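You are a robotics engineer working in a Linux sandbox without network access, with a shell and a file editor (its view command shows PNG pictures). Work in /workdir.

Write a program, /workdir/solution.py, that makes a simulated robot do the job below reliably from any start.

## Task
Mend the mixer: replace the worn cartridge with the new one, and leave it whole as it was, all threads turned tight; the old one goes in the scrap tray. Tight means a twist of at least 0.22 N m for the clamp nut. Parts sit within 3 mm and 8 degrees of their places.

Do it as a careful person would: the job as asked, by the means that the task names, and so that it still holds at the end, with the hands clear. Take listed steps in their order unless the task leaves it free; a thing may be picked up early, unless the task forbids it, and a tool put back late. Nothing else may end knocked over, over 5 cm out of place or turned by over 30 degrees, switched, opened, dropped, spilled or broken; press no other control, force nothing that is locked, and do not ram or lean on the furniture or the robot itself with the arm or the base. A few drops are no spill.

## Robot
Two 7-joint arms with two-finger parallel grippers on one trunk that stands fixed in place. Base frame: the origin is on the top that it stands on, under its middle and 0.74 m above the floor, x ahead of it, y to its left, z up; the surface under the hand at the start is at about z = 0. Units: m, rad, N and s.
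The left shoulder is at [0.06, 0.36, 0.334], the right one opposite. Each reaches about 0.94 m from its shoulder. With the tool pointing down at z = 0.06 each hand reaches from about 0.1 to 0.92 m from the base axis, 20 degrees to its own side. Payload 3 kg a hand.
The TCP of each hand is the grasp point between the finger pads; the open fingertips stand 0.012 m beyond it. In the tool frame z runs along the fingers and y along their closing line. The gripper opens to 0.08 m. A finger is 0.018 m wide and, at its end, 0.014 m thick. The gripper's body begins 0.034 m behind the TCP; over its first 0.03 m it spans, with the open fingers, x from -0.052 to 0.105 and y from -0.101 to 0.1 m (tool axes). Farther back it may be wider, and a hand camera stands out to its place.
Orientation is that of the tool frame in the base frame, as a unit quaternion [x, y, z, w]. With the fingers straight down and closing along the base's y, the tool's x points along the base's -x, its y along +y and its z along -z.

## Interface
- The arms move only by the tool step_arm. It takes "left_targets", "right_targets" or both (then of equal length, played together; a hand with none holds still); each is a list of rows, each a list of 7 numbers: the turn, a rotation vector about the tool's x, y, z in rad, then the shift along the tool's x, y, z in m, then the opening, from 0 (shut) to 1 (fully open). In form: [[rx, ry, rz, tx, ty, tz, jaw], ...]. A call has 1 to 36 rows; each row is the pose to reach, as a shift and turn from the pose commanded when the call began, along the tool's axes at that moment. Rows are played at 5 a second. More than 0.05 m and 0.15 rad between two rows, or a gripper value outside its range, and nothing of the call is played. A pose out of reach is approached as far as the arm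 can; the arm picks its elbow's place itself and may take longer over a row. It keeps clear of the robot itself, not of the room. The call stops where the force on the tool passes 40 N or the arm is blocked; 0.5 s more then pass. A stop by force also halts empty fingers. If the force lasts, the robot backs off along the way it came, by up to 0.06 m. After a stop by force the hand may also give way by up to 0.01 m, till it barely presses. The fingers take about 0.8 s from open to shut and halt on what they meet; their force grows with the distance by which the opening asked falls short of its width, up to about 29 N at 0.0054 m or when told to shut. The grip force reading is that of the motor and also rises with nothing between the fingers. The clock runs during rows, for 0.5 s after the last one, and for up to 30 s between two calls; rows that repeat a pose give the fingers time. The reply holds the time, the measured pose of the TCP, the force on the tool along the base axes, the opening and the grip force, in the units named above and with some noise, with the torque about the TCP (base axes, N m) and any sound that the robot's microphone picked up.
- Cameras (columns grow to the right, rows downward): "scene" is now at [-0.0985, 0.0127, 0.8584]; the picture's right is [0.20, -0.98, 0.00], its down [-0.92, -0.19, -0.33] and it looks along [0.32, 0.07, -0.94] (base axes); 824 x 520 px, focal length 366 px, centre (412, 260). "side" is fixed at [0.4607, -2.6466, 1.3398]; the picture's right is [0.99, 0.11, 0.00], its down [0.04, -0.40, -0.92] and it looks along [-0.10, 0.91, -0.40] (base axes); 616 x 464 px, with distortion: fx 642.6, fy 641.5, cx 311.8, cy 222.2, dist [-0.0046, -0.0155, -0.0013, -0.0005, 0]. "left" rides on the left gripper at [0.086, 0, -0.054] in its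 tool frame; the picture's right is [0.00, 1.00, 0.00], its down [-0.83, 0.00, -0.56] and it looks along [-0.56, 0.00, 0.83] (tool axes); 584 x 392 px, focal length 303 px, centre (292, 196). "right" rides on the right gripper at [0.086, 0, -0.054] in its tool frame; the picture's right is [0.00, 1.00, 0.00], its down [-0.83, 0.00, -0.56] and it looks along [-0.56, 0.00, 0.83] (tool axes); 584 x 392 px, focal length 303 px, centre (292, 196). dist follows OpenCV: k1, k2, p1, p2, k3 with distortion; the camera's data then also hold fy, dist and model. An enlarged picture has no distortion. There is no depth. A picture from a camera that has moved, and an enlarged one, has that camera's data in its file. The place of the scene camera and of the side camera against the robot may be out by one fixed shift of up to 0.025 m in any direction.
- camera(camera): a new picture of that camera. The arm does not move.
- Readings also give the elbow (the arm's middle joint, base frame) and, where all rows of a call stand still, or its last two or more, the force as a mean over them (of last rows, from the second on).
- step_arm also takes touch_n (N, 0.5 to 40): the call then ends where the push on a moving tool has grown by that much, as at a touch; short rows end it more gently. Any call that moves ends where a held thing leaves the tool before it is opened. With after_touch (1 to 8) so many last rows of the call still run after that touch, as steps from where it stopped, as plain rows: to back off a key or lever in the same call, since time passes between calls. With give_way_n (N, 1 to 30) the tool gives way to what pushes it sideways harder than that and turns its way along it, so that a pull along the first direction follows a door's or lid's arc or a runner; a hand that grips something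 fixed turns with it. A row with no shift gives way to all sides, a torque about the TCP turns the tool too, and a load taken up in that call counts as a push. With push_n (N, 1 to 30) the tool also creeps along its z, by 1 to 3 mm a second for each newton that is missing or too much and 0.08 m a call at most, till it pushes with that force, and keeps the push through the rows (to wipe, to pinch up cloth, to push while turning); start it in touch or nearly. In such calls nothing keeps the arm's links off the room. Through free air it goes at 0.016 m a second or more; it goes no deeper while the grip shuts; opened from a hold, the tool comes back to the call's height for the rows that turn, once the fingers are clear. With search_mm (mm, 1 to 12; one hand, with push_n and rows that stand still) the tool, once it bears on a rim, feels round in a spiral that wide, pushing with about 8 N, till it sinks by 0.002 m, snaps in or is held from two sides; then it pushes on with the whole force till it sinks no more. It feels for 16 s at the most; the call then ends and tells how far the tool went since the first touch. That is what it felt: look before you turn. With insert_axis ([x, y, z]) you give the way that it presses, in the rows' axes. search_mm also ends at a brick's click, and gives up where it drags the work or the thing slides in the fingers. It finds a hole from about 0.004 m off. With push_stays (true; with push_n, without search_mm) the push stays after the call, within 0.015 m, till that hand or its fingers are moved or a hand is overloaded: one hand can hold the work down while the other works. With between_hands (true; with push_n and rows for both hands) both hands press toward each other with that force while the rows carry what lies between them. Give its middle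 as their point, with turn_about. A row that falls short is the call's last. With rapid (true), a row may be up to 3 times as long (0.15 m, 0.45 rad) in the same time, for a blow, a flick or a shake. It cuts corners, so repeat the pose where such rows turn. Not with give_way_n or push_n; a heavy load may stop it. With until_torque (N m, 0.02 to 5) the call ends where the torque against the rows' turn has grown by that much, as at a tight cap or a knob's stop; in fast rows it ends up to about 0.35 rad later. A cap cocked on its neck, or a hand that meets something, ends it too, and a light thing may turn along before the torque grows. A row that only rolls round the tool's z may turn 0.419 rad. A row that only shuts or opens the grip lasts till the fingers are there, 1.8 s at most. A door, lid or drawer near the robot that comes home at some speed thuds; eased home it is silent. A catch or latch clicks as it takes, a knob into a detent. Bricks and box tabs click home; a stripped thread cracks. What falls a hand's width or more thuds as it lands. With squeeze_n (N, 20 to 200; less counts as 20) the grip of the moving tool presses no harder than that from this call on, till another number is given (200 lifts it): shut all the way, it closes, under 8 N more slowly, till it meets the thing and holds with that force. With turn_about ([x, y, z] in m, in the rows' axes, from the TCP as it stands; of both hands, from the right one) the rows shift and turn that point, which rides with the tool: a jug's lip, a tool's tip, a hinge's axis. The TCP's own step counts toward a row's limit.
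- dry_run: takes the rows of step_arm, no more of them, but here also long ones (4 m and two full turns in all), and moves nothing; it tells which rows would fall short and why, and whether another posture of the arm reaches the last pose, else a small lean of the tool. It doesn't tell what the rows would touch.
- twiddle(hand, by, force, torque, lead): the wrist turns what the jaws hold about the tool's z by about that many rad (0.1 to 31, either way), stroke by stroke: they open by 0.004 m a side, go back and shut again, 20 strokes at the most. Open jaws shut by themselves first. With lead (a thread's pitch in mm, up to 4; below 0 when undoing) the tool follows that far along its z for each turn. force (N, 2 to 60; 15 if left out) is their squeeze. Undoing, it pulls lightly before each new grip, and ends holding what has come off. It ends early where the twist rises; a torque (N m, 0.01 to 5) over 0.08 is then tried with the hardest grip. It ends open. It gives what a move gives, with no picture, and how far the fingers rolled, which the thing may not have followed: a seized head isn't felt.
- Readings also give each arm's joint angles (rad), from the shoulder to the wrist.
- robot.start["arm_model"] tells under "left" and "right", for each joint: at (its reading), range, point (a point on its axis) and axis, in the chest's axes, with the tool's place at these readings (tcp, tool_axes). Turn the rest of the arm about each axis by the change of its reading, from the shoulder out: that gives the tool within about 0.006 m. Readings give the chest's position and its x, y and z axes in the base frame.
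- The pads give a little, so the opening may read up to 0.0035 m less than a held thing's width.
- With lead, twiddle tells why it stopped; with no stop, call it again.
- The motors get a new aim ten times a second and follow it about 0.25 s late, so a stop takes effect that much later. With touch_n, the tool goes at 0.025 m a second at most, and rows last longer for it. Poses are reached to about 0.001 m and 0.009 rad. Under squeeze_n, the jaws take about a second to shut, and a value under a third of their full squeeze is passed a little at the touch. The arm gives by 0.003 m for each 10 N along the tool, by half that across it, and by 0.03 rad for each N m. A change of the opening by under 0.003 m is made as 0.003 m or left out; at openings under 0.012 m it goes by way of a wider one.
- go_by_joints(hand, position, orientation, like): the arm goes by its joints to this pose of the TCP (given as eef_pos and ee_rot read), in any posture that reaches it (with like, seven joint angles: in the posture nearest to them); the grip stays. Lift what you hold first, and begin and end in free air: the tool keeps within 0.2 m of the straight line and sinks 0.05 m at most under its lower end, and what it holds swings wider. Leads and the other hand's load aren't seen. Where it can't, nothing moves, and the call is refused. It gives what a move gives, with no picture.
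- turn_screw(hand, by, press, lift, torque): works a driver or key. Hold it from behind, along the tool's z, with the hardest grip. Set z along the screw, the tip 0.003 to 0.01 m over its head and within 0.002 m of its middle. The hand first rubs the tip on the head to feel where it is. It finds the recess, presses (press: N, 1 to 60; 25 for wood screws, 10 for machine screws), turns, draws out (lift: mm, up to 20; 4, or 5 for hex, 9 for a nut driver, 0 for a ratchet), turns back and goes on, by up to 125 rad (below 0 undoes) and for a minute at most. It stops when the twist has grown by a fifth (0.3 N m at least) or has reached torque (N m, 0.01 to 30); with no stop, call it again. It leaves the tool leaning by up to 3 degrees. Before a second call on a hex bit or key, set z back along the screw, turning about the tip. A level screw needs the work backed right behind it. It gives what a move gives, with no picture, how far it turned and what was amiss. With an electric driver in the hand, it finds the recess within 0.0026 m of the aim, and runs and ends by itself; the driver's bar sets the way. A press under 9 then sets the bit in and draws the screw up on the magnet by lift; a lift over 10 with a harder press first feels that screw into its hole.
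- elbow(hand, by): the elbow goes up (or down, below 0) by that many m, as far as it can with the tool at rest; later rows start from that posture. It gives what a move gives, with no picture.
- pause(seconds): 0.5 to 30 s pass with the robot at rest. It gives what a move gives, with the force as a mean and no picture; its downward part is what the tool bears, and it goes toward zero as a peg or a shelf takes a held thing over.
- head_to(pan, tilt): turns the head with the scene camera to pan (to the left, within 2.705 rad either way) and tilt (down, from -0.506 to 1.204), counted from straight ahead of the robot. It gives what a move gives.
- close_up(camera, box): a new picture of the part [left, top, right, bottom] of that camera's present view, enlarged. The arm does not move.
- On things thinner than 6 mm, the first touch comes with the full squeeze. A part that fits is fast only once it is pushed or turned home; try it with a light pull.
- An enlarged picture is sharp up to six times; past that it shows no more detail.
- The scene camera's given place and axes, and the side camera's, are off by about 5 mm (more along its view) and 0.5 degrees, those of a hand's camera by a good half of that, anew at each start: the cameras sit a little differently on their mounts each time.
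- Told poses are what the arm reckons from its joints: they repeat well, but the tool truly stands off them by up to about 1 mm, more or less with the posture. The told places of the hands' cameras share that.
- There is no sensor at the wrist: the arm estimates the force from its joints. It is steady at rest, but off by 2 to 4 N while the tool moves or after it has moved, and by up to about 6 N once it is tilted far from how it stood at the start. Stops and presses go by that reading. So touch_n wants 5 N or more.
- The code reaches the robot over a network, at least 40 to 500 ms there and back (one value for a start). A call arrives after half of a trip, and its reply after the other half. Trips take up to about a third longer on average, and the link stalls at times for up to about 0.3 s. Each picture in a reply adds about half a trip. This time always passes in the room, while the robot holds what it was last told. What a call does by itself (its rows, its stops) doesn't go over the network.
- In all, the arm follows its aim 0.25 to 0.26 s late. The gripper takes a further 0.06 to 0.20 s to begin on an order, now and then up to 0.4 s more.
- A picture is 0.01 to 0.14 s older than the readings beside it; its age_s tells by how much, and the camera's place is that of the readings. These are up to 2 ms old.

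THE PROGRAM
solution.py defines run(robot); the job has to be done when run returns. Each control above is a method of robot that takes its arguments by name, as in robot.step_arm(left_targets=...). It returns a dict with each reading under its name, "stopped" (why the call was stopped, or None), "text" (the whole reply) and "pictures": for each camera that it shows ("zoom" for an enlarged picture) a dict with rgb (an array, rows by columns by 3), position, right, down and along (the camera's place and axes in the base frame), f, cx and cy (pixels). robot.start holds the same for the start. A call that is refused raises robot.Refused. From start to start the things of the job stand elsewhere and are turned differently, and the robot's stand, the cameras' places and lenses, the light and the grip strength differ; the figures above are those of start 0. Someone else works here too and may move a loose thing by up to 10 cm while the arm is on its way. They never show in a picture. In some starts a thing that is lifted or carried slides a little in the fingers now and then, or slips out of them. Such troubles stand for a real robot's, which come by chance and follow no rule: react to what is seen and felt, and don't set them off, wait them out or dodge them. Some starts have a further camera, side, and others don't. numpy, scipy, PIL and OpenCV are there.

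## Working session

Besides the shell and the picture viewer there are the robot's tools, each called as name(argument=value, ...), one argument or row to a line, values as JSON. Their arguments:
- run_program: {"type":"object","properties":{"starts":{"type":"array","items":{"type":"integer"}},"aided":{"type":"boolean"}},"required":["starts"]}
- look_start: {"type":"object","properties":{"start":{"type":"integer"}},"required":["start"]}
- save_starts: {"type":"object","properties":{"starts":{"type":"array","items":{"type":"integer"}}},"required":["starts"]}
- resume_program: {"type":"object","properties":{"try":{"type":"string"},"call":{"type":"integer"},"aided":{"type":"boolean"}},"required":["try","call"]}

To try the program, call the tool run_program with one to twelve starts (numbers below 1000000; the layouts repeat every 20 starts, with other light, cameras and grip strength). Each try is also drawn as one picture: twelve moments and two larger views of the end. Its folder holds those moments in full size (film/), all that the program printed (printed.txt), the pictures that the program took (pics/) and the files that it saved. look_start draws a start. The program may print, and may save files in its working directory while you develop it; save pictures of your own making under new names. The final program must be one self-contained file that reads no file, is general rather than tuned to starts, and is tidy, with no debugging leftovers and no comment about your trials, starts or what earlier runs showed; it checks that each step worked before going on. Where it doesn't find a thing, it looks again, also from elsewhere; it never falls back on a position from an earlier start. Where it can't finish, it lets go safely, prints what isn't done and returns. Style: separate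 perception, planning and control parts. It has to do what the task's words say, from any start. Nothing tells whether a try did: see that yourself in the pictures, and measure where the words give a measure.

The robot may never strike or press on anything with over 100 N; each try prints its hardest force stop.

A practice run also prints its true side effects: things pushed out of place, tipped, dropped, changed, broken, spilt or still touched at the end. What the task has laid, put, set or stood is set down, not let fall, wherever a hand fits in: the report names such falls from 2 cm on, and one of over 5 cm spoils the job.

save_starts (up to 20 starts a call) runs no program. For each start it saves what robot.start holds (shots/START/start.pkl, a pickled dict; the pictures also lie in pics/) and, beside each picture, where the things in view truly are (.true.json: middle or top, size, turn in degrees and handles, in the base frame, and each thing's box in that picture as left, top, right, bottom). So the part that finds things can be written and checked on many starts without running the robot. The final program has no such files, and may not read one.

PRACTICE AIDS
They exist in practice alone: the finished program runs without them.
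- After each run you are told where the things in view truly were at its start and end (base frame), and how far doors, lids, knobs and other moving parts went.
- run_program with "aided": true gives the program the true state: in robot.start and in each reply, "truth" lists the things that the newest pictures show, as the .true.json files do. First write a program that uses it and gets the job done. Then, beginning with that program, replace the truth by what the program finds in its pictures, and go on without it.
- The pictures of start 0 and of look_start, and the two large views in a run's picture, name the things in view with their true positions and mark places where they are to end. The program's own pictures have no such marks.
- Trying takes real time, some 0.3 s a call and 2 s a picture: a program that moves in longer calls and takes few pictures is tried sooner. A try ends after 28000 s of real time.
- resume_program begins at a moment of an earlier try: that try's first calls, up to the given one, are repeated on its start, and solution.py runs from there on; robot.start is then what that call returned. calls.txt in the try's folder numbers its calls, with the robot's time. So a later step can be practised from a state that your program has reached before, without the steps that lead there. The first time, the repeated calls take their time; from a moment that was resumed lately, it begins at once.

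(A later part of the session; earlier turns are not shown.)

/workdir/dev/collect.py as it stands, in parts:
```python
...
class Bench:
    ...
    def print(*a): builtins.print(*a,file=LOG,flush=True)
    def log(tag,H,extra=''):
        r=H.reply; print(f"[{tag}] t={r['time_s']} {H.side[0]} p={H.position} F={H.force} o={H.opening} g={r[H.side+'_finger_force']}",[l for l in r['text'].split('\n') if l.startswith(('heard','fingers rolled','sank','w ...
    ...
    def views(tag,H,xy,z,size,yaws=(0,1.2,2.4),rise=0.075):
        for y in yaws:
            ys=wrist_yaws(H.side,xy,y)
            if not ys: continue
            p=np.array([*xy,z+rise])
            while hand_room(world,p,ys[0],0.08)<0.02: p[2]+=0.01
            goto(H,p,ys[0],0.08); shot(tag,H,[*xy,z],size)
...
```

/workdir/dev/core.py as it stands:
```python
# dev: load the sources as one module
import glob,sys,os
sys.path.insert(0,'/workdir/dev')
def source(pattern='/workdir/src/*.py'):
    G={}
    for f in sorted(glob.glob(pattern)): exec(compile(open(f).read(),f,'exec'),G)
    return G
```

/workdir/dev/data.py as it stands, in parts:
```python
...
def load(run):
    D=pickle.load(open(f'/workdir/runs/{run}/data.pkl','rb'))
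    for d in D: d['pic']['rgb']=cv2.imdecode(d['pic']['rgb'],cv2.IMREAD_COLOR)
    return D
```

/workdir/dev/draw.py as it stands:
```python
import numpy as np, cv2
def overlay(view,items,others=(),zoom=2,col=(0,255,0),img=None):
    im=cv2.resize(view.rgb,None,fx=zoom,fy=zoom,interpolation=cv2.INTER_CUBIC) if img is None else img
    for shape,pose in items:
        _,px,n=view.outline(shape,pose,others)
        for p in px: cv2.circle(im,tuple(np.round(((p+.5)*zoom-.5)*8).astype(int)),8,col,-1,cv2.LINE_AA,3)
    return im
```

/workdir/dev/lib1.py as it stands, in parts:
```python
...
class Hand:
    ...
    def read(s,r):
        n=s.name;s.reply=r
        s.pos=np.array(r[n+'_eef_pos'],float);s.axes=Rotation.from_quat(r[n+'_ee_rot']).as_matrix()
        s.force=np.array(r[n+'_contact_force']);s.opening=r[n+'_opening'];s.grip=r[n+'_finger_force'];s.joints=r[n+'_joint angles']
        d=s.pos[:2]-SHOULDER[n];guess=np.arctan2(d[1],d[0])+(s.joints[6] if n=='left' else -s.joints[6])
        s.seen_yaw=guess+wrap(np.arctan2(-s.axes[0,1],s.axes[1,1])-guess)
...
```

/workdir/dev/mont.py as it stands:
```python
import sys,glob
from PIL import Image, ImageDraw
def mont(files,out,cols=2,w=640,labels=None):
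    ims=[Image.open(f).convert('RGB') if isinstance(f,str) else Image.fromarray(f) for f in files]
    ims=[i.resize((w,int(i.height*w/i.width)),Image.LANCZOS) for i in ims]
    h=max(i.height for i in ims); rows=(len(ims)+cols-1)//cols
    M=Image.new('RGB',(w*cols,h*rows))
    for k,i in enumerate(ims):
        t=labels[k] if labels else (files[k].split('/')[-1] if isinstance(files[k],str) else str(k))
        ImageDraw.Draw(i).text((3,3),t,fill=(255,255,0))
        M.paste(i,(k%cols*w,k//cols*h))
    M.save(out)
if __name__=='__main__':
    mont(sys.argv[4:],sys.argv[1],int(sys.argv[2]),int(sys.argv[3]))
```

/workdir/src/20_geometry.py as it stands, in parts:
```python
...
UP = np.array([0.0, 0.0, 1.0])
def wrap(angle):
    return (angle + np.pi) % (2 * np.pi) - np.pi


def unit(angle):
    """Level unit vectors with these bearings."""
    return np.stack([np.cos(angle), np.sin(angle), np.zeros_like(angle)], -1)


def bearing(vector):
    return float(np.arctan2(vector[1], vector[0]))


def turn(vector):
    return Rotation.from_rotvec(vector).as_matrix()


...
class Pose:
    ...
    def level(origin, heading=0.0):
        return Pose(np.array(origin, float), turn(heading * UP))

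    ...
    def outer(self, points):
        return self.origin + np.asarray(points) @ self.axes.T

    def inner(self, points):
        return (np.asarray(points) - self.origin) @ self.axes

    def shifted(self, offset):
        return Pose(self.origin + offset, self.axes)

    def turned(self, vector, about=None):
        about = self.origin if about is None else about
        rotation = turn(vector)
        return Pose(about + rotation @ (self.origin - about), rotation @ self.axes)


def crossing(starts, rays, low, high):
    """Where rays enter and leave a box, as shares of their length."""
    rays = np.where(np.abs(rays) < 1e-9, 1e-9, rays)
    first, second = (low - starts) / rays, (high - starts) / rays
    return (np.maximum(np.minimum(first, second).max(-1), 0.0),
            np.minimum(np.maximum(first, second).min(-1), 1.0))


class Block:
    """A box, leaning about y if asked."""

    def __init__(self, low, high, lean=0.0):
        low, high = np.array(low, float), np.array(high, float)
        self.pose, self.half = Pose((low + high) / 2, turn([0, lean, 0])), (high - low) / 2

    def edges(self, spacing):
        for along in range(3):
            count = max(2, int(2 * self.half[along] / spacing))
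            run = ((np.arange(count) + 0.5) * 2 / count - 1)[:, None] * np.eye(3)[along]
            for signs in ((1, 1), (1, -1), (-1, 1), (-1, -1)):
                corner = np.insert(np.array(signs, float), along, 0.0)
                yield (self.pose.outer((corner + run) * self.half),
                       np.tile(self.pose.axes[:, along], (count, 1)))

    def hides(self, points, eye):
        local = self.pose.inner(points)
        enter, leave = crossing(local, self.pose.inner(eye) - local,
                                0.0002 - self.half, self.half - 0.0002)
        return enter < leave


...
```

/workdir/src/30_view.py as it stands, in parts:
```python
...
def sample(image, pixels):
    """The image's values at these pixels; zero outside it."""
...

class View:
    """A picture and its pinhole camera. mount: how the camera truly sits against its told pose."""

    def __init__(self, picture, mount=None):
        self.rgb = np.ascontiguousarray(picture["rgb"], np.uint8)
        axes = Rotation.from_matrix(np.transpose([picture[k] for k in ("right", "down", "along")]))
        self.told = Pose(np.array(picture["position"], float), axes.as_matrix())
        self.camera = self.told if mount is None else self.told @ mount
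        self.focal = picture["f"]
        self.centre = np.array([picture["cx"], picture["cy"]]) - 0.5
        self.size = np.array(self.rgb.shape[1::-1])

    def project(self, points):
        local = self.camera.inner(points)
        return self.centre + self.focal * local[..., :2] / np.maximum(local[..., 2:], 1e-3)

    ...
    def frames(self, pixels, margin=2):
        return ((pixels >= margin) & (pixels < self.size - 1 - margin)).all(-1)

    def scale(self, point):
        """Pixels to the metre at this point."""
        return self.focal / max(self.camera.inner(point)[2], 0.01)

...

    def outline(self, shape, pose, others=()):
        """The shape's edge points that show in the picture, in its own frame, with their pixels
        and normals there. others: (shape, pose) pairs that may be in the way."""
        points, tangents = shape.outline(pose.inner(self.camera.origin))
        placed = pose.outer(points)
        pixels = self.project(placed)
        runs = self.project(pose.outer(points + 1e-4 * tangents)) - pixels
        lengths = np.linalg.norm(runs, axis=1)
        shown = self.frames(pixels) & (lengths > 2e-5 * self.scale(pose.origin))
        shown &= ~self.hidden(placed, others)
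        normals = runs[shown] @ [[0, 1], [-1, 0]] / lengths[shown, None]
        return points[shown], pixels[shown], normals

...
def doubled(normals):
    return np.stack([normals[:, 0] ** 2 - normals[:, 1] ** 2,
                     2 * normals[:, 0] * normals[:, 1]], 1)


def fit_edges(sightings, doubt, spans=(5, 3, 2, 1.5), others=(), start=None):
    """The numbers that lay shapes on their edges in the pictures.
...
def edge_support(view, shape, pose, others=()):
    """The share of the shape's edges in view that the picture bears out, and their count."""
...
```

```bash
cd /workdir && python3 - <<'P'
s=open('src/20_geometry.py').read()
a=s.index('class Block:')
s=s[:a]+'''def outside(beyond):
    """The signed distance to a box or a post, from how far points lie beyond each of its faces."""
    return np.linalg.norm(np.maximum(beyond, 0), axis=-1) + np.minimum(beyond.max(-1), 0)


def spread(low, high, spacing):
    """Evenly spaced values in the middles of the pieces between low and high."""
    count = max(1, int(np.linalg.norm(np.subtract(high, low)) / spacing))
    return low + np.multiply.outer((np.arange(count) + 0.5) / count, np.subtract(high, low))


def lattice(*axes):
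    return np.stack(np.meshgrid(*axes, indexing="ij"), -1).reshape(-1, len(axes)).astype(float)


class Block:
    """A box, leaning about y if asked."""

    def __init__(self, low, high, lean=0.0):
        low, high = np.array(low, float), np.array(high, float)
        self.pose, self.half = Pose((low + high) / 2, turn([0, lean, 0])), (high - low) / 2

    def edges(self, spacing):
        """Points on the edges and the edges' directions, one pair of arrays for each axis."""
        for along in np.flatnonzero(self.half > 0):
            points = lattice(*[spread(-half, half, spacing) if axis == along
                               else np.unique([-half, half])
                               for axis, half in enumerate(self.half)])
            yield self.pose.outer(points), np.tile(self.pose.axes[:, along], (len(points), 1))

    def faces(self, spacing):
        """Points on the faces and the faces' normals."""
        for across in range(3):
            for sign in (1, -1):
                points = lattice(*[[sign * half] if axis == across else spread(-half, half, spacing)
                                   for axis, half in enumerate(self.half)])
                yield (self.pose.outer(points),
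                       np.tile(sign * self.pose.axes[:, across], (len(points), 1)))

    def hides(self, points, eye):
        local, core = self.pose.inner(points), np.maximum(self.half - 0.0002, 0)
        enter, leave = crossing(local, self.pose.inner(eye) - local, -core, core)
        return enter < leave

    def distance(self, points):
        return outside(np.abs(self.pose.inner(points)) - self.half)


def stacked(pairs):
    return [np.vstack(column) for column in zip(*pairs)]


class Shape:
    """A body of revolution round z, with blocks on it and round marks on its level faces.

    profile: (radius, height) corners, anticlockwise. marks: (x, y, z, radius).
    tints: (height, colour) pairs, lowest first: the colour up to that height.
    """
    GRAIN = 0.0002

    def __init__(self, profile=(), blocks=(), marks=(), tints=((1.0, "chrome"),), spacing=0.002):
        self.profile = np.array(profile, float).reshape(-1, 2)
        self.sides = list(zip(self.profile, np.roll(self.profile, -1, 0)))
        self.blocks, self.tints, self.spacing = blocks, tints, spacing
        lines = [line for block in blocks for line in block.edges(spacing)]
        for *middle, radius in [(0, 0, z, r) for r, z in self.profile if r > 0] + list(marks):
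            angles = spread(0.0, 2 * np.pi, min(spacing / radius, 0.6))
            lines.append((middle + radius * unit(angles), unit(angles + np.pi / 2)))
        self.points, self.tangents = stacked(lines)
        self.low, self.high = self.points.min(0), self.points.max(0)
        self.middle = (self.low + self.high) / 2

    @cached_property
    def section(self):
        """The profile as a raster, and the (radius, height) of its first cell."""
        corner = np.array([0.0, self.profile[:, 1].min()]) - 2 * self.GRAIN
        cells = np.round((self.profile - corner) / self.GRAIN).astype(np.int32)
        cells[self.profile[:, 0] == 0, 0] = -1
        filled = cv2.fillPoly(np.zeros(cells.max(0)[::-1] + 3, np.uint8), [cells], 1)
        return cv2.erode(filled, np.ones((5, 5), np.uint8)).astype(bool), corner

    @cached_property
    def skin(self):
        """Points on the surface, their normals and their colours."""
        spacing = 2 * self.spacing
        faces = [face for block in self.blocks for face in block.faces(spacing)]
        for start, end in self.sides:
            length = np.linalg.norm(end - start)
            if length >= 0.003 and max(start[0], end[0]) > 0:
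                inward, up = (end - start) / length
                for radius, height in spread(start, end, spacing):
                    out = unit(spread(0.0, 2 * np.pi, spacing / radius))
                    faces.append((radius * out + height * UP, up * out - inward * UP))
        points, normals = stacked(faces)
        tops, colours = zip(*self.tints)
        return points, normals, np.array(colours)[np.searchsorted(tops, points[:, 2])]

    def contours(self, eye):
        """The lines along which the round sides turn away from the eye."""
        for (r0, z0), (r1, z1) in self.sides:
            if z1 - z0 < 0.004 or r0 == 0:
                continue
            cosine = (r0 + (r1 - r0) / (z1 - z0) * (eye[2] - z0)) / (np.hypot(*eye[:2]) + 1e-6)
            for sign in (1, -1) if abs(cosine) < 1 else ():
                out = unit(bearing(eye) + sign * np.arccos(cosine))
                start, end = r0 * out + z0 * UP, r1 * out + z1 * UP
                points = spread(start, end, self.spacing)
                yield points, np.tile((end - start) / np.linalg.norm(end - start), (len(points), 1))

    def outline(self, eye):
        """Points on the edges that show from the eye, and the edges' directions there."""
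        points, tangents = stacked([(self.points, self.tangents), *self.contours(eye)])
        shown = ~self.hides(points, eye)
        return points[shown], tangents[shown]

    def hides(self, points, eye):
        """Which of these points the shape hides from the eye, all in its own frame."""
        hidden = np.zeros(len(points), bool)
        for block in self.blocks:
            hidden |= block.hides(points, eye)
        if self.sides:
            (_, foot), (radius, top) = self.profile.min(0), self.profile.max(0)
            enter, leave = crossing(points, eye - points, np.array([-radius, -radius, foot]),
                                    np.array([radius, radius, top]))
            met = np.flatnonzero(enter < leave)
            shares = enter[met, None] + (leave - enter)[met, None] * np.linspace(0, 1, 28) ** 1.5
            steps = points[met, None] + shares[..., None] * (eye - points[met])[:, None]
            section, corner = self.section
            column = np.rint((np.hypot(steps[..., 0], steps[..., 1]) - corner[0]) / self.GRAIN)
            row = np.rint((steps[..., 2] - corner[1]) / self.GRAIN)
            hidden[met] |= section[row.astype(int),
                                   np.minimum(column.astype(int), section.shape[1] - 1)].any(1)
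        return hidden

    def distance(self, points):
        """How far the points are from the shape, with its hollows taken as filled."""
        gaps = [block.distance(points) for block in self.blocks]
        radii = np.hypot(points[:, 0], points[:, 1])
        gaps += [outside(np.stack([radii - max(r0, r1),
                                   np.abs(points[:, 2] - (z0 + z1) / 2) - (z1 - z0) / 2], -1))
                 for (r0, z0), (r1, z1) in self.sides if z1 > z0]
        return np.min(gaps, 0)
'''
open('src/20_geometry.py','w').write(s)
P
cat > src/25_things.py <<'P'
@dataclass(frozen=True)
class Part:
    """A part of the mixer. Heights count from its foot; its x points along its handle or tab."""
    title: str
    shape: Shape
    seat: float          # height of its foot in the whole mixer
    entry: float         # height of its foot where it meets what it is fitted over
    grip: float          # where the TCP holds it
    width: float         # how wide it is there
    keyed: bool = False  # its x must point along the spout

    @property
    def radius(self):
        return self.shape.profile[:, 0].max()

    @property
    def height(self):
        return self.shape.high[2]


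def cartridge(body, stem):
    return Shape([(0, 0), (0.0175, 0), (0.0175, 0.0315), (0.012, 0.0315), (0.012, 0.052),
                  (0.0105, 0.054), (0, 0.054)], [STEM, TAB],
                 tints=((0.032, body), (0.0545, "pale"), (1.0, stem)), spacing=0.0015)


STEM = Block((-0.0045, -0.0045, 0.054), (0.0045, 0.0045, 0.0705))
TAB = Block((0.0165, -0.0026, 0.0265), (0.0207, 0.0026, 0.0315))
HANDLE = Block((0.018, -0.0098, 0.021), (0.0825, 0.0098, 0.0262), lean=-0.133)
PARTS = {
    "lever": Part("lever", Shape(
        [(0, 0), (0.0235, 0), (0.0235, 0.0238), (0.0198, 0.027), (0, 0.027)], [HANDLE],
        [(0.008, side * 0.005, 0.0271, 0.0024) for side in (1, -1)]),
        0.123, 0.140, 0.016, 0.048, keyed=True),
    "sleeve": Part("cover sleeve", Shape(
        [(0.0254, 0), (0.027, 0), (0.027, 0.03), (0.025, 0.032), (0.014, 0.032), (0.014, 0.029),
         (0.0254, 0.029)]), 0.088, 0.116, 0.018, 0.054),
    "nut": Part("clamp nut", Shape(
        [(0.0213, 0), (0.0238, 0), (0.0238, 0.0218), (0.013, 0.022), (0.013, 0.019),
         (0.0213, 0.019)], tints=((1.0, "brass"),)), 0.092, 0.111, 0.014, 0.048),
    "ring": Part("pressure ring", Shape(
        [(0.0129, 0), (0.0185, 0), (0.0185, 0.01), (0.0129, 0.01)], tints=((1.0, "black"),),
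        spacing=0.0015), 0.100, 0.123, 0.0145, 0.037),
    "old": Part("worn cartridge", cartridge("brass", "brass"), 0.068, 0.100, 0.049, 0.024),
    "new": Part("new cartridge", cartridge("blue", "grey"), 0.068, 0.100, 0.049, 0.024, keyed=True),
}

PLATE_TOP, TRAY_FLOOR, TRAY_RIM = 0.010, 0.004, 0.028
PLATE = Shape(blocks=[Block((-0.0502, -0.0702, 0.0085), (0.0625, 0.0702, 0.0085))],
              marks=[(x, y, 0.0112, 0.0045) for x in (-0.038, 0.05) for y in (-0.058, 0.058)],
              tints=((1.0, "pale"),), spacing=0.003)
BODY = Shape([(0, 0.01), (0.0267, 0.01), (0.0267, 0.088), (0.0208, 0.088), (0.0208, 0.1),
              (0.0178, 0.1), (0.0178, 0.068), (0, 0.068)],
             [Block((0.02, -0.0154, 0.0546), (0.0972, 0.0154, 0.0652), lean=-0.149)],
             tints=((0.0885, "chrome"), (1.0, "brass")))
TRAY = Shape(blocks=[Block((-0.055, -0.05, 0), (0.055, 0.05, TRAY_FLOOR))]
             + [Block((x, -0.05, 0), (x + 0.003, 0.05, TRAY_RIM)) for x in (-0.055, 0.052)]
             + [Block((-0.055, y, 0), (0.055, y + 0.003, TRAY_RIM)) for y in (-0.05, 0.047)],
             tints=((1.0, "red"),), spacing=0.006)
LEAFLET = Shape(blocks=[Block((-0.0645, -0.21, 0.1335), (0.2575, 0.21, 0.1335), lean=-0.95)],
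                tints=((1.0, "pale"),), spacing=0.012)
P
python3 - <<'P'
s=open('/workdir/src/30_view.py').read()
s=s.replace('''    def outline(self, shape, pose, others=()):''','''    def soft_edges(self, blur):
        """The edges' directions, smeared over so many pixels, with lengths up to one."""
        blur = round(max(blur, 0.5), 1)
        if blur not in self.smeared:
            strength = np.linalg.norm(self.edges, axis=2, keepdims=True)
            soft = cv2.GaussianBlur(self.edges * strength / (strength ** 2 + 4 * self.faint ** 2),
                                    (0, 0), blur) * max(1.0, 0.7 * blur)
            self.smeared[blur] = soft / np.maximum(np.linalg.norm(soft, axis=2, keepdims=True), 1)
        return self.smeared[blur]

    @cached_property
    def colours(self):
        """For each colour, how much each pixel has it. The blue bench top is the standard."""
        logs = np.log(cv2.GaussianBlur(self.rgb.astype(np.float32), (0, 0), 0.8) + 12)
        tones = logs @ np.float32([[1, -0.5, 1 / 3], [0, 1, 1 / 3], [-1, -0.5, 1 / 3]])
        bluish = (tones[..., 0] < -0.06) & (tones[..., 0] > -0.55) & (tones[..., 2] > 3.7)
        bench = np.median(tones[bluish], 0) if bluish.mean() > 0.02 else np.float32([-0.3, 0, 4.6])
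        warmth, green, light = np.moveaxis(tones - bench, 2, 0)
        grey = ramp(warmth, 0.1, 0.22) * ramp(warmth, 1.15, 0.85)
        return {"bench": ramp(warmth, -0.45, -0.3) * ramp(warmth, 0.22, 0.1) * ramp(light, -1.4, -1),
                "blue": ramp(warmth, -0.25, -0.45),
                "brass": ramp(warmth, 0.6, 0.95) * ramp(green, -0.2, -0.05),
                "red": ramp(warmth, 0.6, 0.95) * ramp(green, -0.1, -0.25),
                "black": ramp(light, -0.5, -0.9) * ramp(warmth, -0.15, 0.05) * ramp(warmth, 1, 0.75),
                "pale": grey * ramp(light, -0.3, 0.1), "grey": grey, "chrome": grey}

    def skin(self, shape, pose, others=()):
        """The shape's surface points that show in the picture, by colour. Chrome counts only
        where it mirrors what is overhead."""
        points, normals, colours = shape.skin
        placed, normals = pose.outer(points), normals @ pose.axes.T
        rays = placed - self.camera.origin
        rays /= np.linalg.norm(rays, axis=1, keepdims=True)
        facing = -(rays * normals).sum(1)
        mirrored = rays[:, 2] + 2 * facing * normals[:, 2]
        shown = np.flatnonzero((facing > 0.25) & ((colours != "chrome") | (mirrored > 0.2))
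                               & self.frames(self.project(placed)))
        shown = shown[~self.hidden(placed[shown], [(shape, pose), *others])]
        return {colour: placed[shown[colours[shown] == colour]] for colour in set(colours[shown])}

    def outline(self, shape, pose, others=()):''')
s=s.replace('''        self.size = np.array(self.rgb.shape[1::-1])
''','''        self.size = np.array(self.rgb.shape[1::-1])
        self.smeared = {}
''')
s=s.replace('''class View:''','''def ramp(values, none, full):
    return np.clip((values - none) / (full - none), 0, 1)


class View:''')
open('/workdir/src/30_view.py','w').write(s)
P
cat > src/35_search.py <<'P'
def colour_support(view, shape, pose, others=(), offsets=np.zeros((1, 3))):
    """For each offset of the shape, how well the picture has its colours (0 to 1)."""
    patches = view.skin(shape, pose, others)
    shares = [sample(view.colours[colour], view.project(thinned(points, 40) + offsets[:, None]))
              .mean(1) for colour, points in patches.items()]
    weights = [np.sqrt(len(points)) for points in patches.values()]
    return np.average(shares, 0, weights) if shares else np.full(len(offsets), 0.5)


def thinned(rows, most):
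    return rows[::max(1, len(rows) // most)]


@dataclass
class Sighting:
    pose: Pose
    edges: float    # how well the picture bears out its edges, 0 to 1
    colour: float   # and its colours
    shown: float    # the share of its outline that is in the picture and not hidden

    @property
    def merit(self):
        return self.edges * min(1.0, 0.15 + 1.1 * self.colour) * min(1.0, 0.2 + 1.3 * self.shown)


def rate(view, shape, pose, others=()):
    edges, count = edge_support(view, shape, pose, others)
    whole = len(shape.outline(pose.inner(view.camera.origin))[0])
    return Sighting(pose, edges, float(colour_support(view, shape, pose, others)[0]),
                    count / max(whole, 1))


def sweep(view, shape, pose, plane, reach, step, others=()):
    """Slide the shape over a plane (two axes, as columns). Gives the best score and pose."""
    points, _, normals = view.outline(shape, pose, others)
    if len(points) < 12:
        return -1.0, pose
    steps = np.arange(-round(reach / step), round(reach / step) + 1) * step
    offsets = lattice(steps, steps) @ plane.T
    pixels = view.project(pose.outer(thinned(points, 130)) + offsets[:, None])
    edges = sample(view.soft_edges(0.6 * step * view.scale(pose.origin)), pixels)
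    scores = (edges * doubled(thinned(normals, 130))).sum(2).mean(1)
    scores += 0.5 * colour_support(view, shape, pose, others, offsets)
    return scores.max(), pose.shifted(offsets[scores.argmax()])


def settle(views, shape, pose, doubt, frame=np.eye(3), others=(), slack=0.001):
    """Move the shape onto its edges. doubt: of its shift along the frame's axes and its turn
    about them."""
    middle = pose.outer(shape.middle)

    def moved(numbers):
        return pose.turned(frame @ numbers[3:], middle).shifted(frame @ numbers[:3])

    first = max(2.5, slack * views[0].scale(middle))
    return moved(fit_edges([(view, shape, moved) for view in views], doubt,
                           np.geomspace(first, 1.5, 4), others))


def search(view, shape, guesses, reach, doubt, frame=np.eye(3), others=(), step=0.003, swing=0.0):
    """The best sightings of a shape near the guessed poses, best first. It is slid along the
    frame's first two axes by up to reach, and swung a little about the third."""
    plane = frame[:, :2]
    rough = sorted((sweep(view, shape, guess, plane, reach, step, others) for guess in guesses),
                   key=lambda found: -found[0])
    sightings = []
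    for _, pose in rough[:6]:
        swung = [pose.turned(angle * frame[:, 2], pose.outer(shape.middle))
                 for angle in np.unique(swing * np.linspace(-1, 1, 5))]
        _, pose = max((sweep(view, shape, start, plane, 1.4 * step, step / 3, others)
                       for start in swung), key=lambda found: found[0])
        pose = settle([view], shape, pose, doubt, frame, others, step / 3)
        sightings.append(rate(view, shape, pose, others))
    return sorted(sightings, key=lambda sighting: -sighting.merit)


MAP_CELL = 0.004
MAP_X, MAP_Y = np.arange(-0.2, 0.9, MAP_CELL), np.arange(-0.8, 0.8, MAP_CELL)


def top_map(view, image, height=0.0):
    """An image of the view as it lies on a level plane, by x and y."""
    pixels = view.project(lattice(MAP_X, MAP_Y, [height]))
    return sample(np.float32(image), pixels).reshape(len(MAP_X), len(MAP_Y))


def cover(view, things, margin=2):
    """The pixels that these (shape, pose) pairs take up."""
    mask = np.zeros(view.rgb.shape[:2], np.uint8)
    for shape, pose in things:
        clouds = [np.vstack([points for points, _ in block.edges(0.02)]) for block in shape.blocks]
        clouds += [np.vstack([radius * unit(spread(0.0, 2 * np.pi, 0.4)) + height * UP
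                              for radius, height in side]) for side in shape.sides]
        for cloud in clouds:
            placed = pose.outer(cloud)
            pixels = view.project(placed[view.camera.inner(placed)[:, 2] > 0.02])
            if len(pixels) > 2:
                cv2.fillConvexPoly(mask, cv2.convexHull(np.rint(pixels).astype(np.int32)), 1)
    return cv2.dilate(mask, np.ones((2 * margin + 1,) * 2, np.uint8)).astype(bool)


def blobs(view, image, height, radius, count):
    """Places at this height where the image has a patch of about this radius, best first."""
    patches = top_map(view, image, height)
    size = radius / MAP_CELL
    score = (cv2.GaussianBlur(patches, (0, 0), 0.6 * size)
             - 0.9 * cv2.GaussianBlur(patches, (0, 0), 1.8 * size))
    rows, columns = np.nonzero((score == ndimage.maximum_filter(score, int(2 * size)))
                               & (score > 0.04))
    order = np.argsort(-score[rows, columns])[:count]
    return [np.array([MAP_X[rows[i]], MAP_Y[columns[i]], 0.0]) for i in order]
P
cat > dev/t_scene.py <<'P'
from core import source
import numpy as np, cv2, pickle, json, time, glob
from mont import mont
from draw import overlay
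G=source('/workdir/src/[123]*.py'); globals().update(G)
np.set_printoptions(suppress=True,precision=3,linewidth=150)
LEVEL=[.01,.01,1e-4,1e-4,1e-4,.1]
ims=[]
for s in range(20):
    st=pickle.load(open(f'/workdir/shots/{s}/start.pkl','rb')); v=View(st['pictures']['scene']); t0=time.time()
    T={t['name']:t for t in json.load(open(glob.glob(f'/workdir/shots/{s}/pics/*scene.true.json')[0]))} if s else None
    if s==0: print(open(glob.glob(f'/workdir/shots/{s}/pics/*scene.true.json')[0]).read()[:900]); break
P
cd dev && python3 t_scene.py
```

```text
{"time_s": 0.0, "things": [{"name": "new cartridge", "centre": [0.147, 0.134, 0.036], "size": [0.035, 0.038, 0.072], "yaw": 20.0, "tilt": 0, "foot_top_z": [0.0, 0.072], "box": [370, 269, 387, 287]}, {"name": "cover sleeve", "centre": [0.282, 0.0, 0.104], "size": [0.054, 0.054, 0.032], "yaw": -90.0, "tilt": 0, "foot_top_z": [0.088, 0.12], "box": [435, 215, 460, 237]}, {"name": "mixer lever", "centre": [0.252, 0.0, 0.139], "size": [0.048, 0.107, 0.032], "yaw": -90.0, "tilt": 0, "foot_top_z": [0.123, 0.155], "box": [437, 205, 460, 250]}, {"name": "scrap tray", "top": [0.168, -0.143, 0.004], "size": [0.104, 0.094], "yaw": -115.0}, {"name": "mixer leaflet", "centre": [0.551, -0.066, 0.133], "size": [0.42, 0.193, 0.265], "yaw": -91.0, "tilt": 0, "foot_top_z": [0.0, 0.265], "box": [403, 46, 612, 202]}]}
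```

```bash
cd /workdir && cat > src/38_find.py <<'P'
ON_BENCH = np.array([0.004, 0.004, 0.0005, 0.005, 0.005, 0.15])   # doubt of a thing that stands level


def headings(count, span=2 * np.pi):
    return np.arange(count) * span / count


def find_mixer(view):
    """The mixer in a picture of the bench, by the pale plate that it stands on."""
    column = [(BODY, Pose.level([0, 0, 0]))]
    pale = view.colours["pale"] - view.colours["bench"] * 0
    guesses = [Pose.level(spot, heading) for spot in blobs(view, pale, PLATE_TOP, 0.06, 8)
               for heading in headings(24)]
    found = search(view, MIXER, guesses, 0.04, ON_BENCH * [2, 2, 20, 1, 1, 1], step=0.005, swing=0.13)
    return found[0] if found else None


def find_tray(view, others):
    guesses = [Pose.level(spot, heading) for spot in blobs(view, view.colours["red"], 0.015, 0.05, 2)
               for heading in headings(12, np.pi)]
    found = search(view, TRAY, guesses, 0.04, ON_BENCH, others=others, step=0.005, swing=0.13)
    return found[0] if found else None


def find_leaflet(view, others):
    """The leaflet that leans at the back of the bench and faces the robot."""
    pale = view.colours["pale"] * ~cover(view, others)
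    guesses = [Pose.level([x, y, 0], heading) for x in (0.35, 0.55) for y in (-0.2, 0.0, 0.2)
               for heading in np.linspace(-0.6, 0.6, 11)]
    found = search(view, LEAFLET, guesses, 0.11, ON_BENCH * [2, 2, 10, 4, 4, 1], others=others,
                   step=0.014, swing=0.06)
    return found[0] if found else None
P
cat >> src/25_things.py <<'P'
MIXER = Shape([(0, 0.01), (0.0267, 0.01), (0.027, 0.118), (0.0235, 0.12), (0.0235, 0.1468), (0.0198, 0.15), (0, 0.15)],
              PLATE.blocks + BODY.blocks + [Block((0.018, -0.0098, 0.144), (0.0825, 0.0098, 0.1492), lean=-0.133)],
              [(x, y, 0.0112, 0.0045) for x in (-0.038, 0.05) for y in (-0.058, 0.058)],
              tints=((0.009, "pale"), (1.0, "chrome")), spacing=0.004)
P
cat > dev/t_scene.py <<'P'
from core import source
import numpy as np, cv2, pickle, json, time, glob
from mont import mont
from draw import overlay
G=source('/workdir/src/[123]*.py'); globals().update(G)
np.set_printoptions(suppress=True,precision=3,linewidth=170)
ims=[]
for s in range(20):
    st=pickle.load(open(f'/workdir/shots/{s}/start.pkl','rb')); v=View(st['pictures']['scene']); t0=time.time()
    T={t['name']:t for t in json.load(open(glob.glob(f'/workdir/shots/{s}/pics/*scene.true.json')[0]))['things']}
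    m=find_mixer(v); t1=time.time(); e=m.pose.origin-[*T['cover sleeve']['centre'][:2],0]
    v=View(st['pictures']['scene']); v.camera=v.camera.shifted(-e); mp=m.pose.shifted(-e)
    t=find_tray(v,[(MIXER,mp)]); t2=time.time(); l=find_leaflet(v,[(MIXER,mp)]); t3=time.time()
    L=T['mixer leaflet']; h=np.radians(L['yaw']+90); foot=np.array([*L['centre'][:2],0])-.0965*unit(h)
    print(s,'mix',e,round(np.degrees(wrap(m.pose.heading-np.pi))),round(m.merit,2),'tray',t.pose.origin-[*T['scrap tray']['top'][:2],0],round((np.degrees(t.pose.heading)-T['scrap tray']['yaw']+90)%180-90),round(t.merit,2),
      'leaf',l.pose.origin-foot,round(np.degrees(l.pose.heading-h)),round(l.merit,2),np.diff([t0,t1,t2,t3]).round(1))
    if s in(0,9,11,19): ims.append(overlay(v,[(MIXER,mp),(TRAY,t.pose),(LEAFLET,l.pose)],zoom=3)[100:1100,700:2000])
mont(ims,'/workdir/m.png',2,900)
P
cd dev && python3 t_scene.py
```

```text
0 mix [-0.021  0.006  0.001] 0 0.55 tray [0.002 0.001 0.   ] -1 0.43 leaf [-0.005 -0.001  0.001] 0 0.54 [1.7 0.3 0.5]
1 mix [0.016 0.007 0.009] 0 0.64 tray [-0.001 -0.001 -0.   ] -1 0.52 leaf [-0.002 -0.002  0.001] 0 0.54 [1.6 0.3 0.5]
2 mix [0.008 0.004 0.003] 0 0.63 tray [-0.    -0.002  0.   ] 0 0.54 leaf [-0.035 -0.002 -0.002] 1 0.55 [1.6 0.3 0.5]
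3 mix [-0.012  0.023 -0.   ] 1 0.54 tray [0.003 0.001 0.   ] 1 0.52 leaf [-0.008  0.002  0.002] 1 0.56 [1.6 0.3 0.4]
4 mix [-0.013  0.007  0.004] 0 0.56 tray [ 0.001  0.    -0.   ] 0 0.53 leaf [-0.004  0.001  0.001] 0 0.52 [1.6 0.3 0.4]Traceback (most recent call last):
  File "/workdir/dev/t_scene.py", line 15, in <module>
    print(s,'mix',e,round(np.degrees(wrap(m.pose.heading-np.pi))),round(m.merit,2),'tray',t.pose.origin-[*T['scrap tray']['top'][:2],0],round((np.degrees(t.pose.heading)-T['scrap tray']['yaw']+90)%180-90),round(t.merit,2),
                                                                                                          ~~~~~~~~~~~~~~~^^^^^^^
KeyError: 'top'
```

View /workdir/m.png

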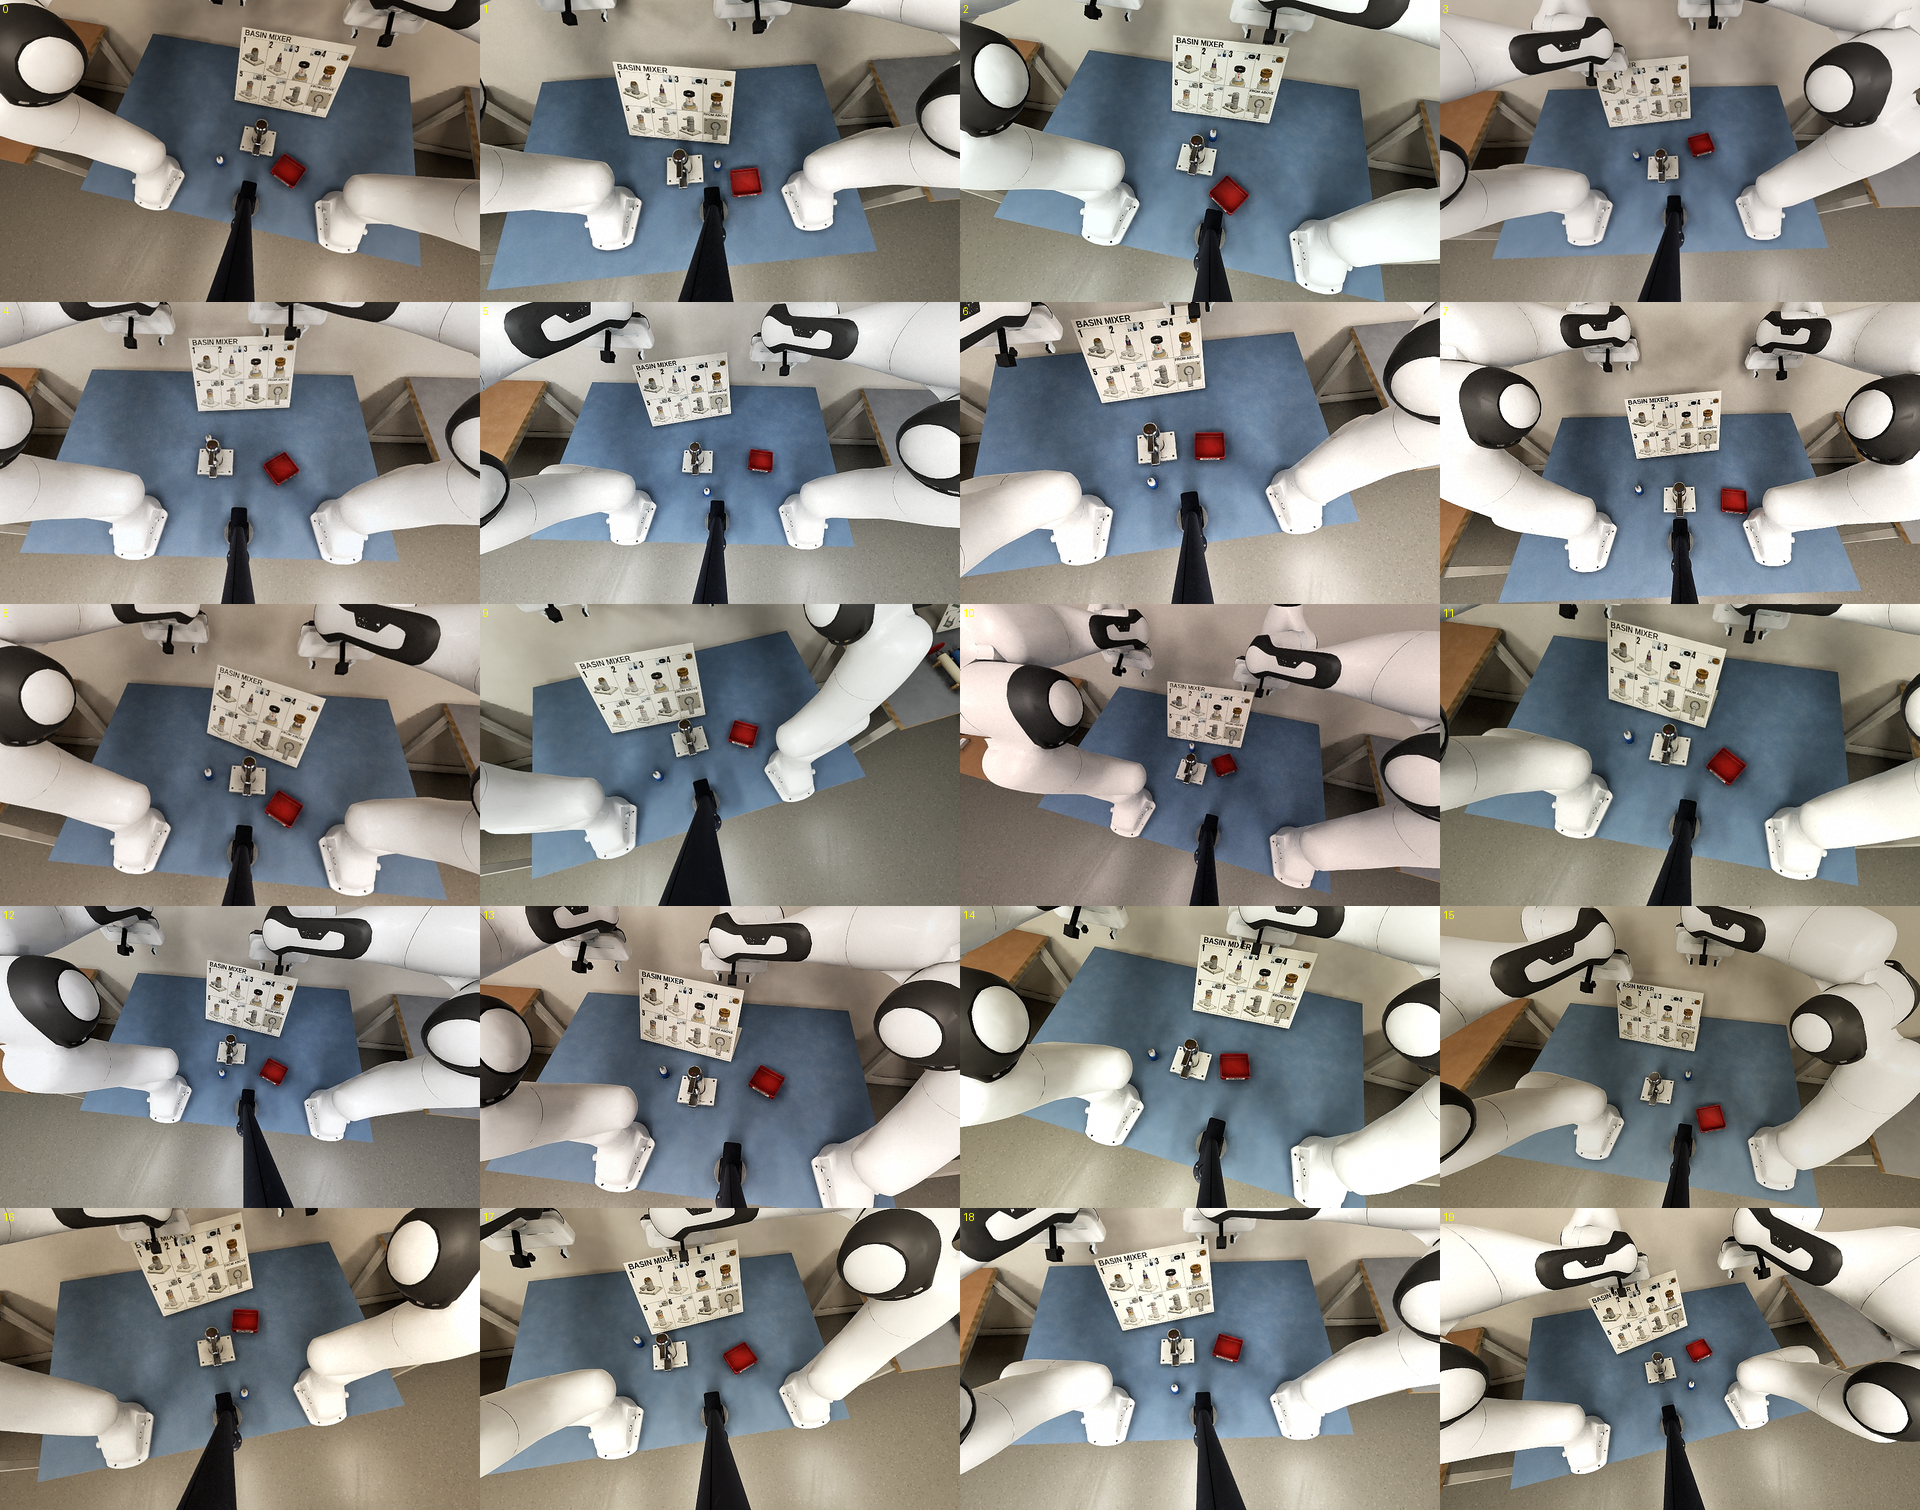

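```bash
cd /workdir/dev && sed -i "s/T\['scrap tray'\]\['top'\]\[:2\]/T['scrap tray'].get('top',T['scrap tray'].get('centre'))[:2]/; s/s in(0,9,11,19)/s in(0,2,11,19)/" t_scene.py && sed -i 's/for s in range(20):/for s in range(20):/' t_scene.py && python3 t_scene.py | tail -16
```

```text
4 mix [-0.013  0.007  0.004] 0 0.56 tray [ 0.001  0.    -0.   ] 0 0.53 leaf [-0.004  0.001  0.001] 0 0.52 [1.6 0.3 0.4]
5 mix [-0.014  0.013  0.001] 0 0.57 tray [-0. -0. -0.] -1 0.59 leaf [-0.033 -0.006 -0.001] -1 0.59 [1.5 0.3 0.4]
6 mix [-0.016  0.006  0.001] 0 0.61 tray [-0. -0.  0.] 0 0.53 leaf [-0.003 -0.001  0.   ] -1 0.58 [1.5 0.3 0.5]
7 mix [-0.016 -0.005  0.002] 0 0.61 tray [ 0.001 -0.002  0.   ] 1 0.52 leaf [-0.001  0.005 -0.   ] 0 0.55 [1.5 0.3 0.4]
8 mix [0.017 0.005 0.003] 0 0.55 tray [-0.     0.001 -0.   ] 0 0.42 leaf [-0.003 -0.001  0.   ] 0 0.54 [1.6 0.3 0.5]
9 mix [0.238 0.297 0.001] 107 0.23 tray [-0.218 -0.298  0.   ] 0 0.57 leaf [ 0.235 -0.197  0.   ] -1 0.5 [1.6 0.3 0.5]
10 mix [-0.018 -0.     0.002] 0 0.53 tray [ 0.001 -0.001  0.   ] 0 0.46 leaf [-0.002 -0.005  0.   ] 0 0.5 [1.6 0.3 0.5]
11 mix [-0.005  0.016  0.005] 1 0.59 tray [ 0.002 -0.002 -0.   ] 1 0.54 leaf [-0.003  0.     0.   ] 1 0.53 [1.6 0.3 0.5]
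12 mix [-0.004 -0.011 -0.002] 0 0.56 tray [ 0.001 -0.    -0.   ] 1 0.52 leaf [-0.002 -0.001 -0.   ] 0 0.54 [1.5 0.3 0.4]
13 mix [ 0.013 -0.014  0.008] 0 0.64 tray [ 0.001 -0.005  0.   ] 0 0.58 leaf [-0.001  0.001  0.001] 0 0.52 [1.6 0.3 0.5]
14 mix [-0.012  0.007  0.004] 1 0.61 tray [ 0.    -0.001  0.   ] 0 0.54 leaf [-0.011  0.004 -0.   ] -4 0.51 [1.6 0.3 0.5]
15 mix [-0.008  0.011  0.006] 0 0.63 tray [-0.    -0.003  0.   ] 0 0.59 leaf [ 0.    -0.001  0.   ] 0 0.52 [1.6 0.3 0.5]
16 mix [0.017 0.008 0.003] -1 0.56 tray [ 0.    -0.002  0.   ] 0 0.53 leaf [-0.002  0.001  0.001] 0 0.56 [1.6 0.3 0.5]
17 mix [ 0.003 -0.001  0.004] 1 0.65 tray [ 0.001 -0.002 -0.   ] 0 0.51 leaf [-0.002  0.003  0.   ] 0 0.52 [1.6 0.3 0.5]
18 mix [ 0.006 -0.019  0.004] 0 0.57 tray [ 0.    -0.002 -0.   ] 0 0.57 leaf [ 0.001 -0.005  0.   ] 0 0.52 [1.6 0.3 0.5]
19 mix [-0.009 -0.002 -0.001] 0 0.55 tray [-0.001 -0.002  0.   ] -1 0.47 leaf [-0.004 -0.001  0.001] 0 0.57 [1.6 0.3 0.5]
```

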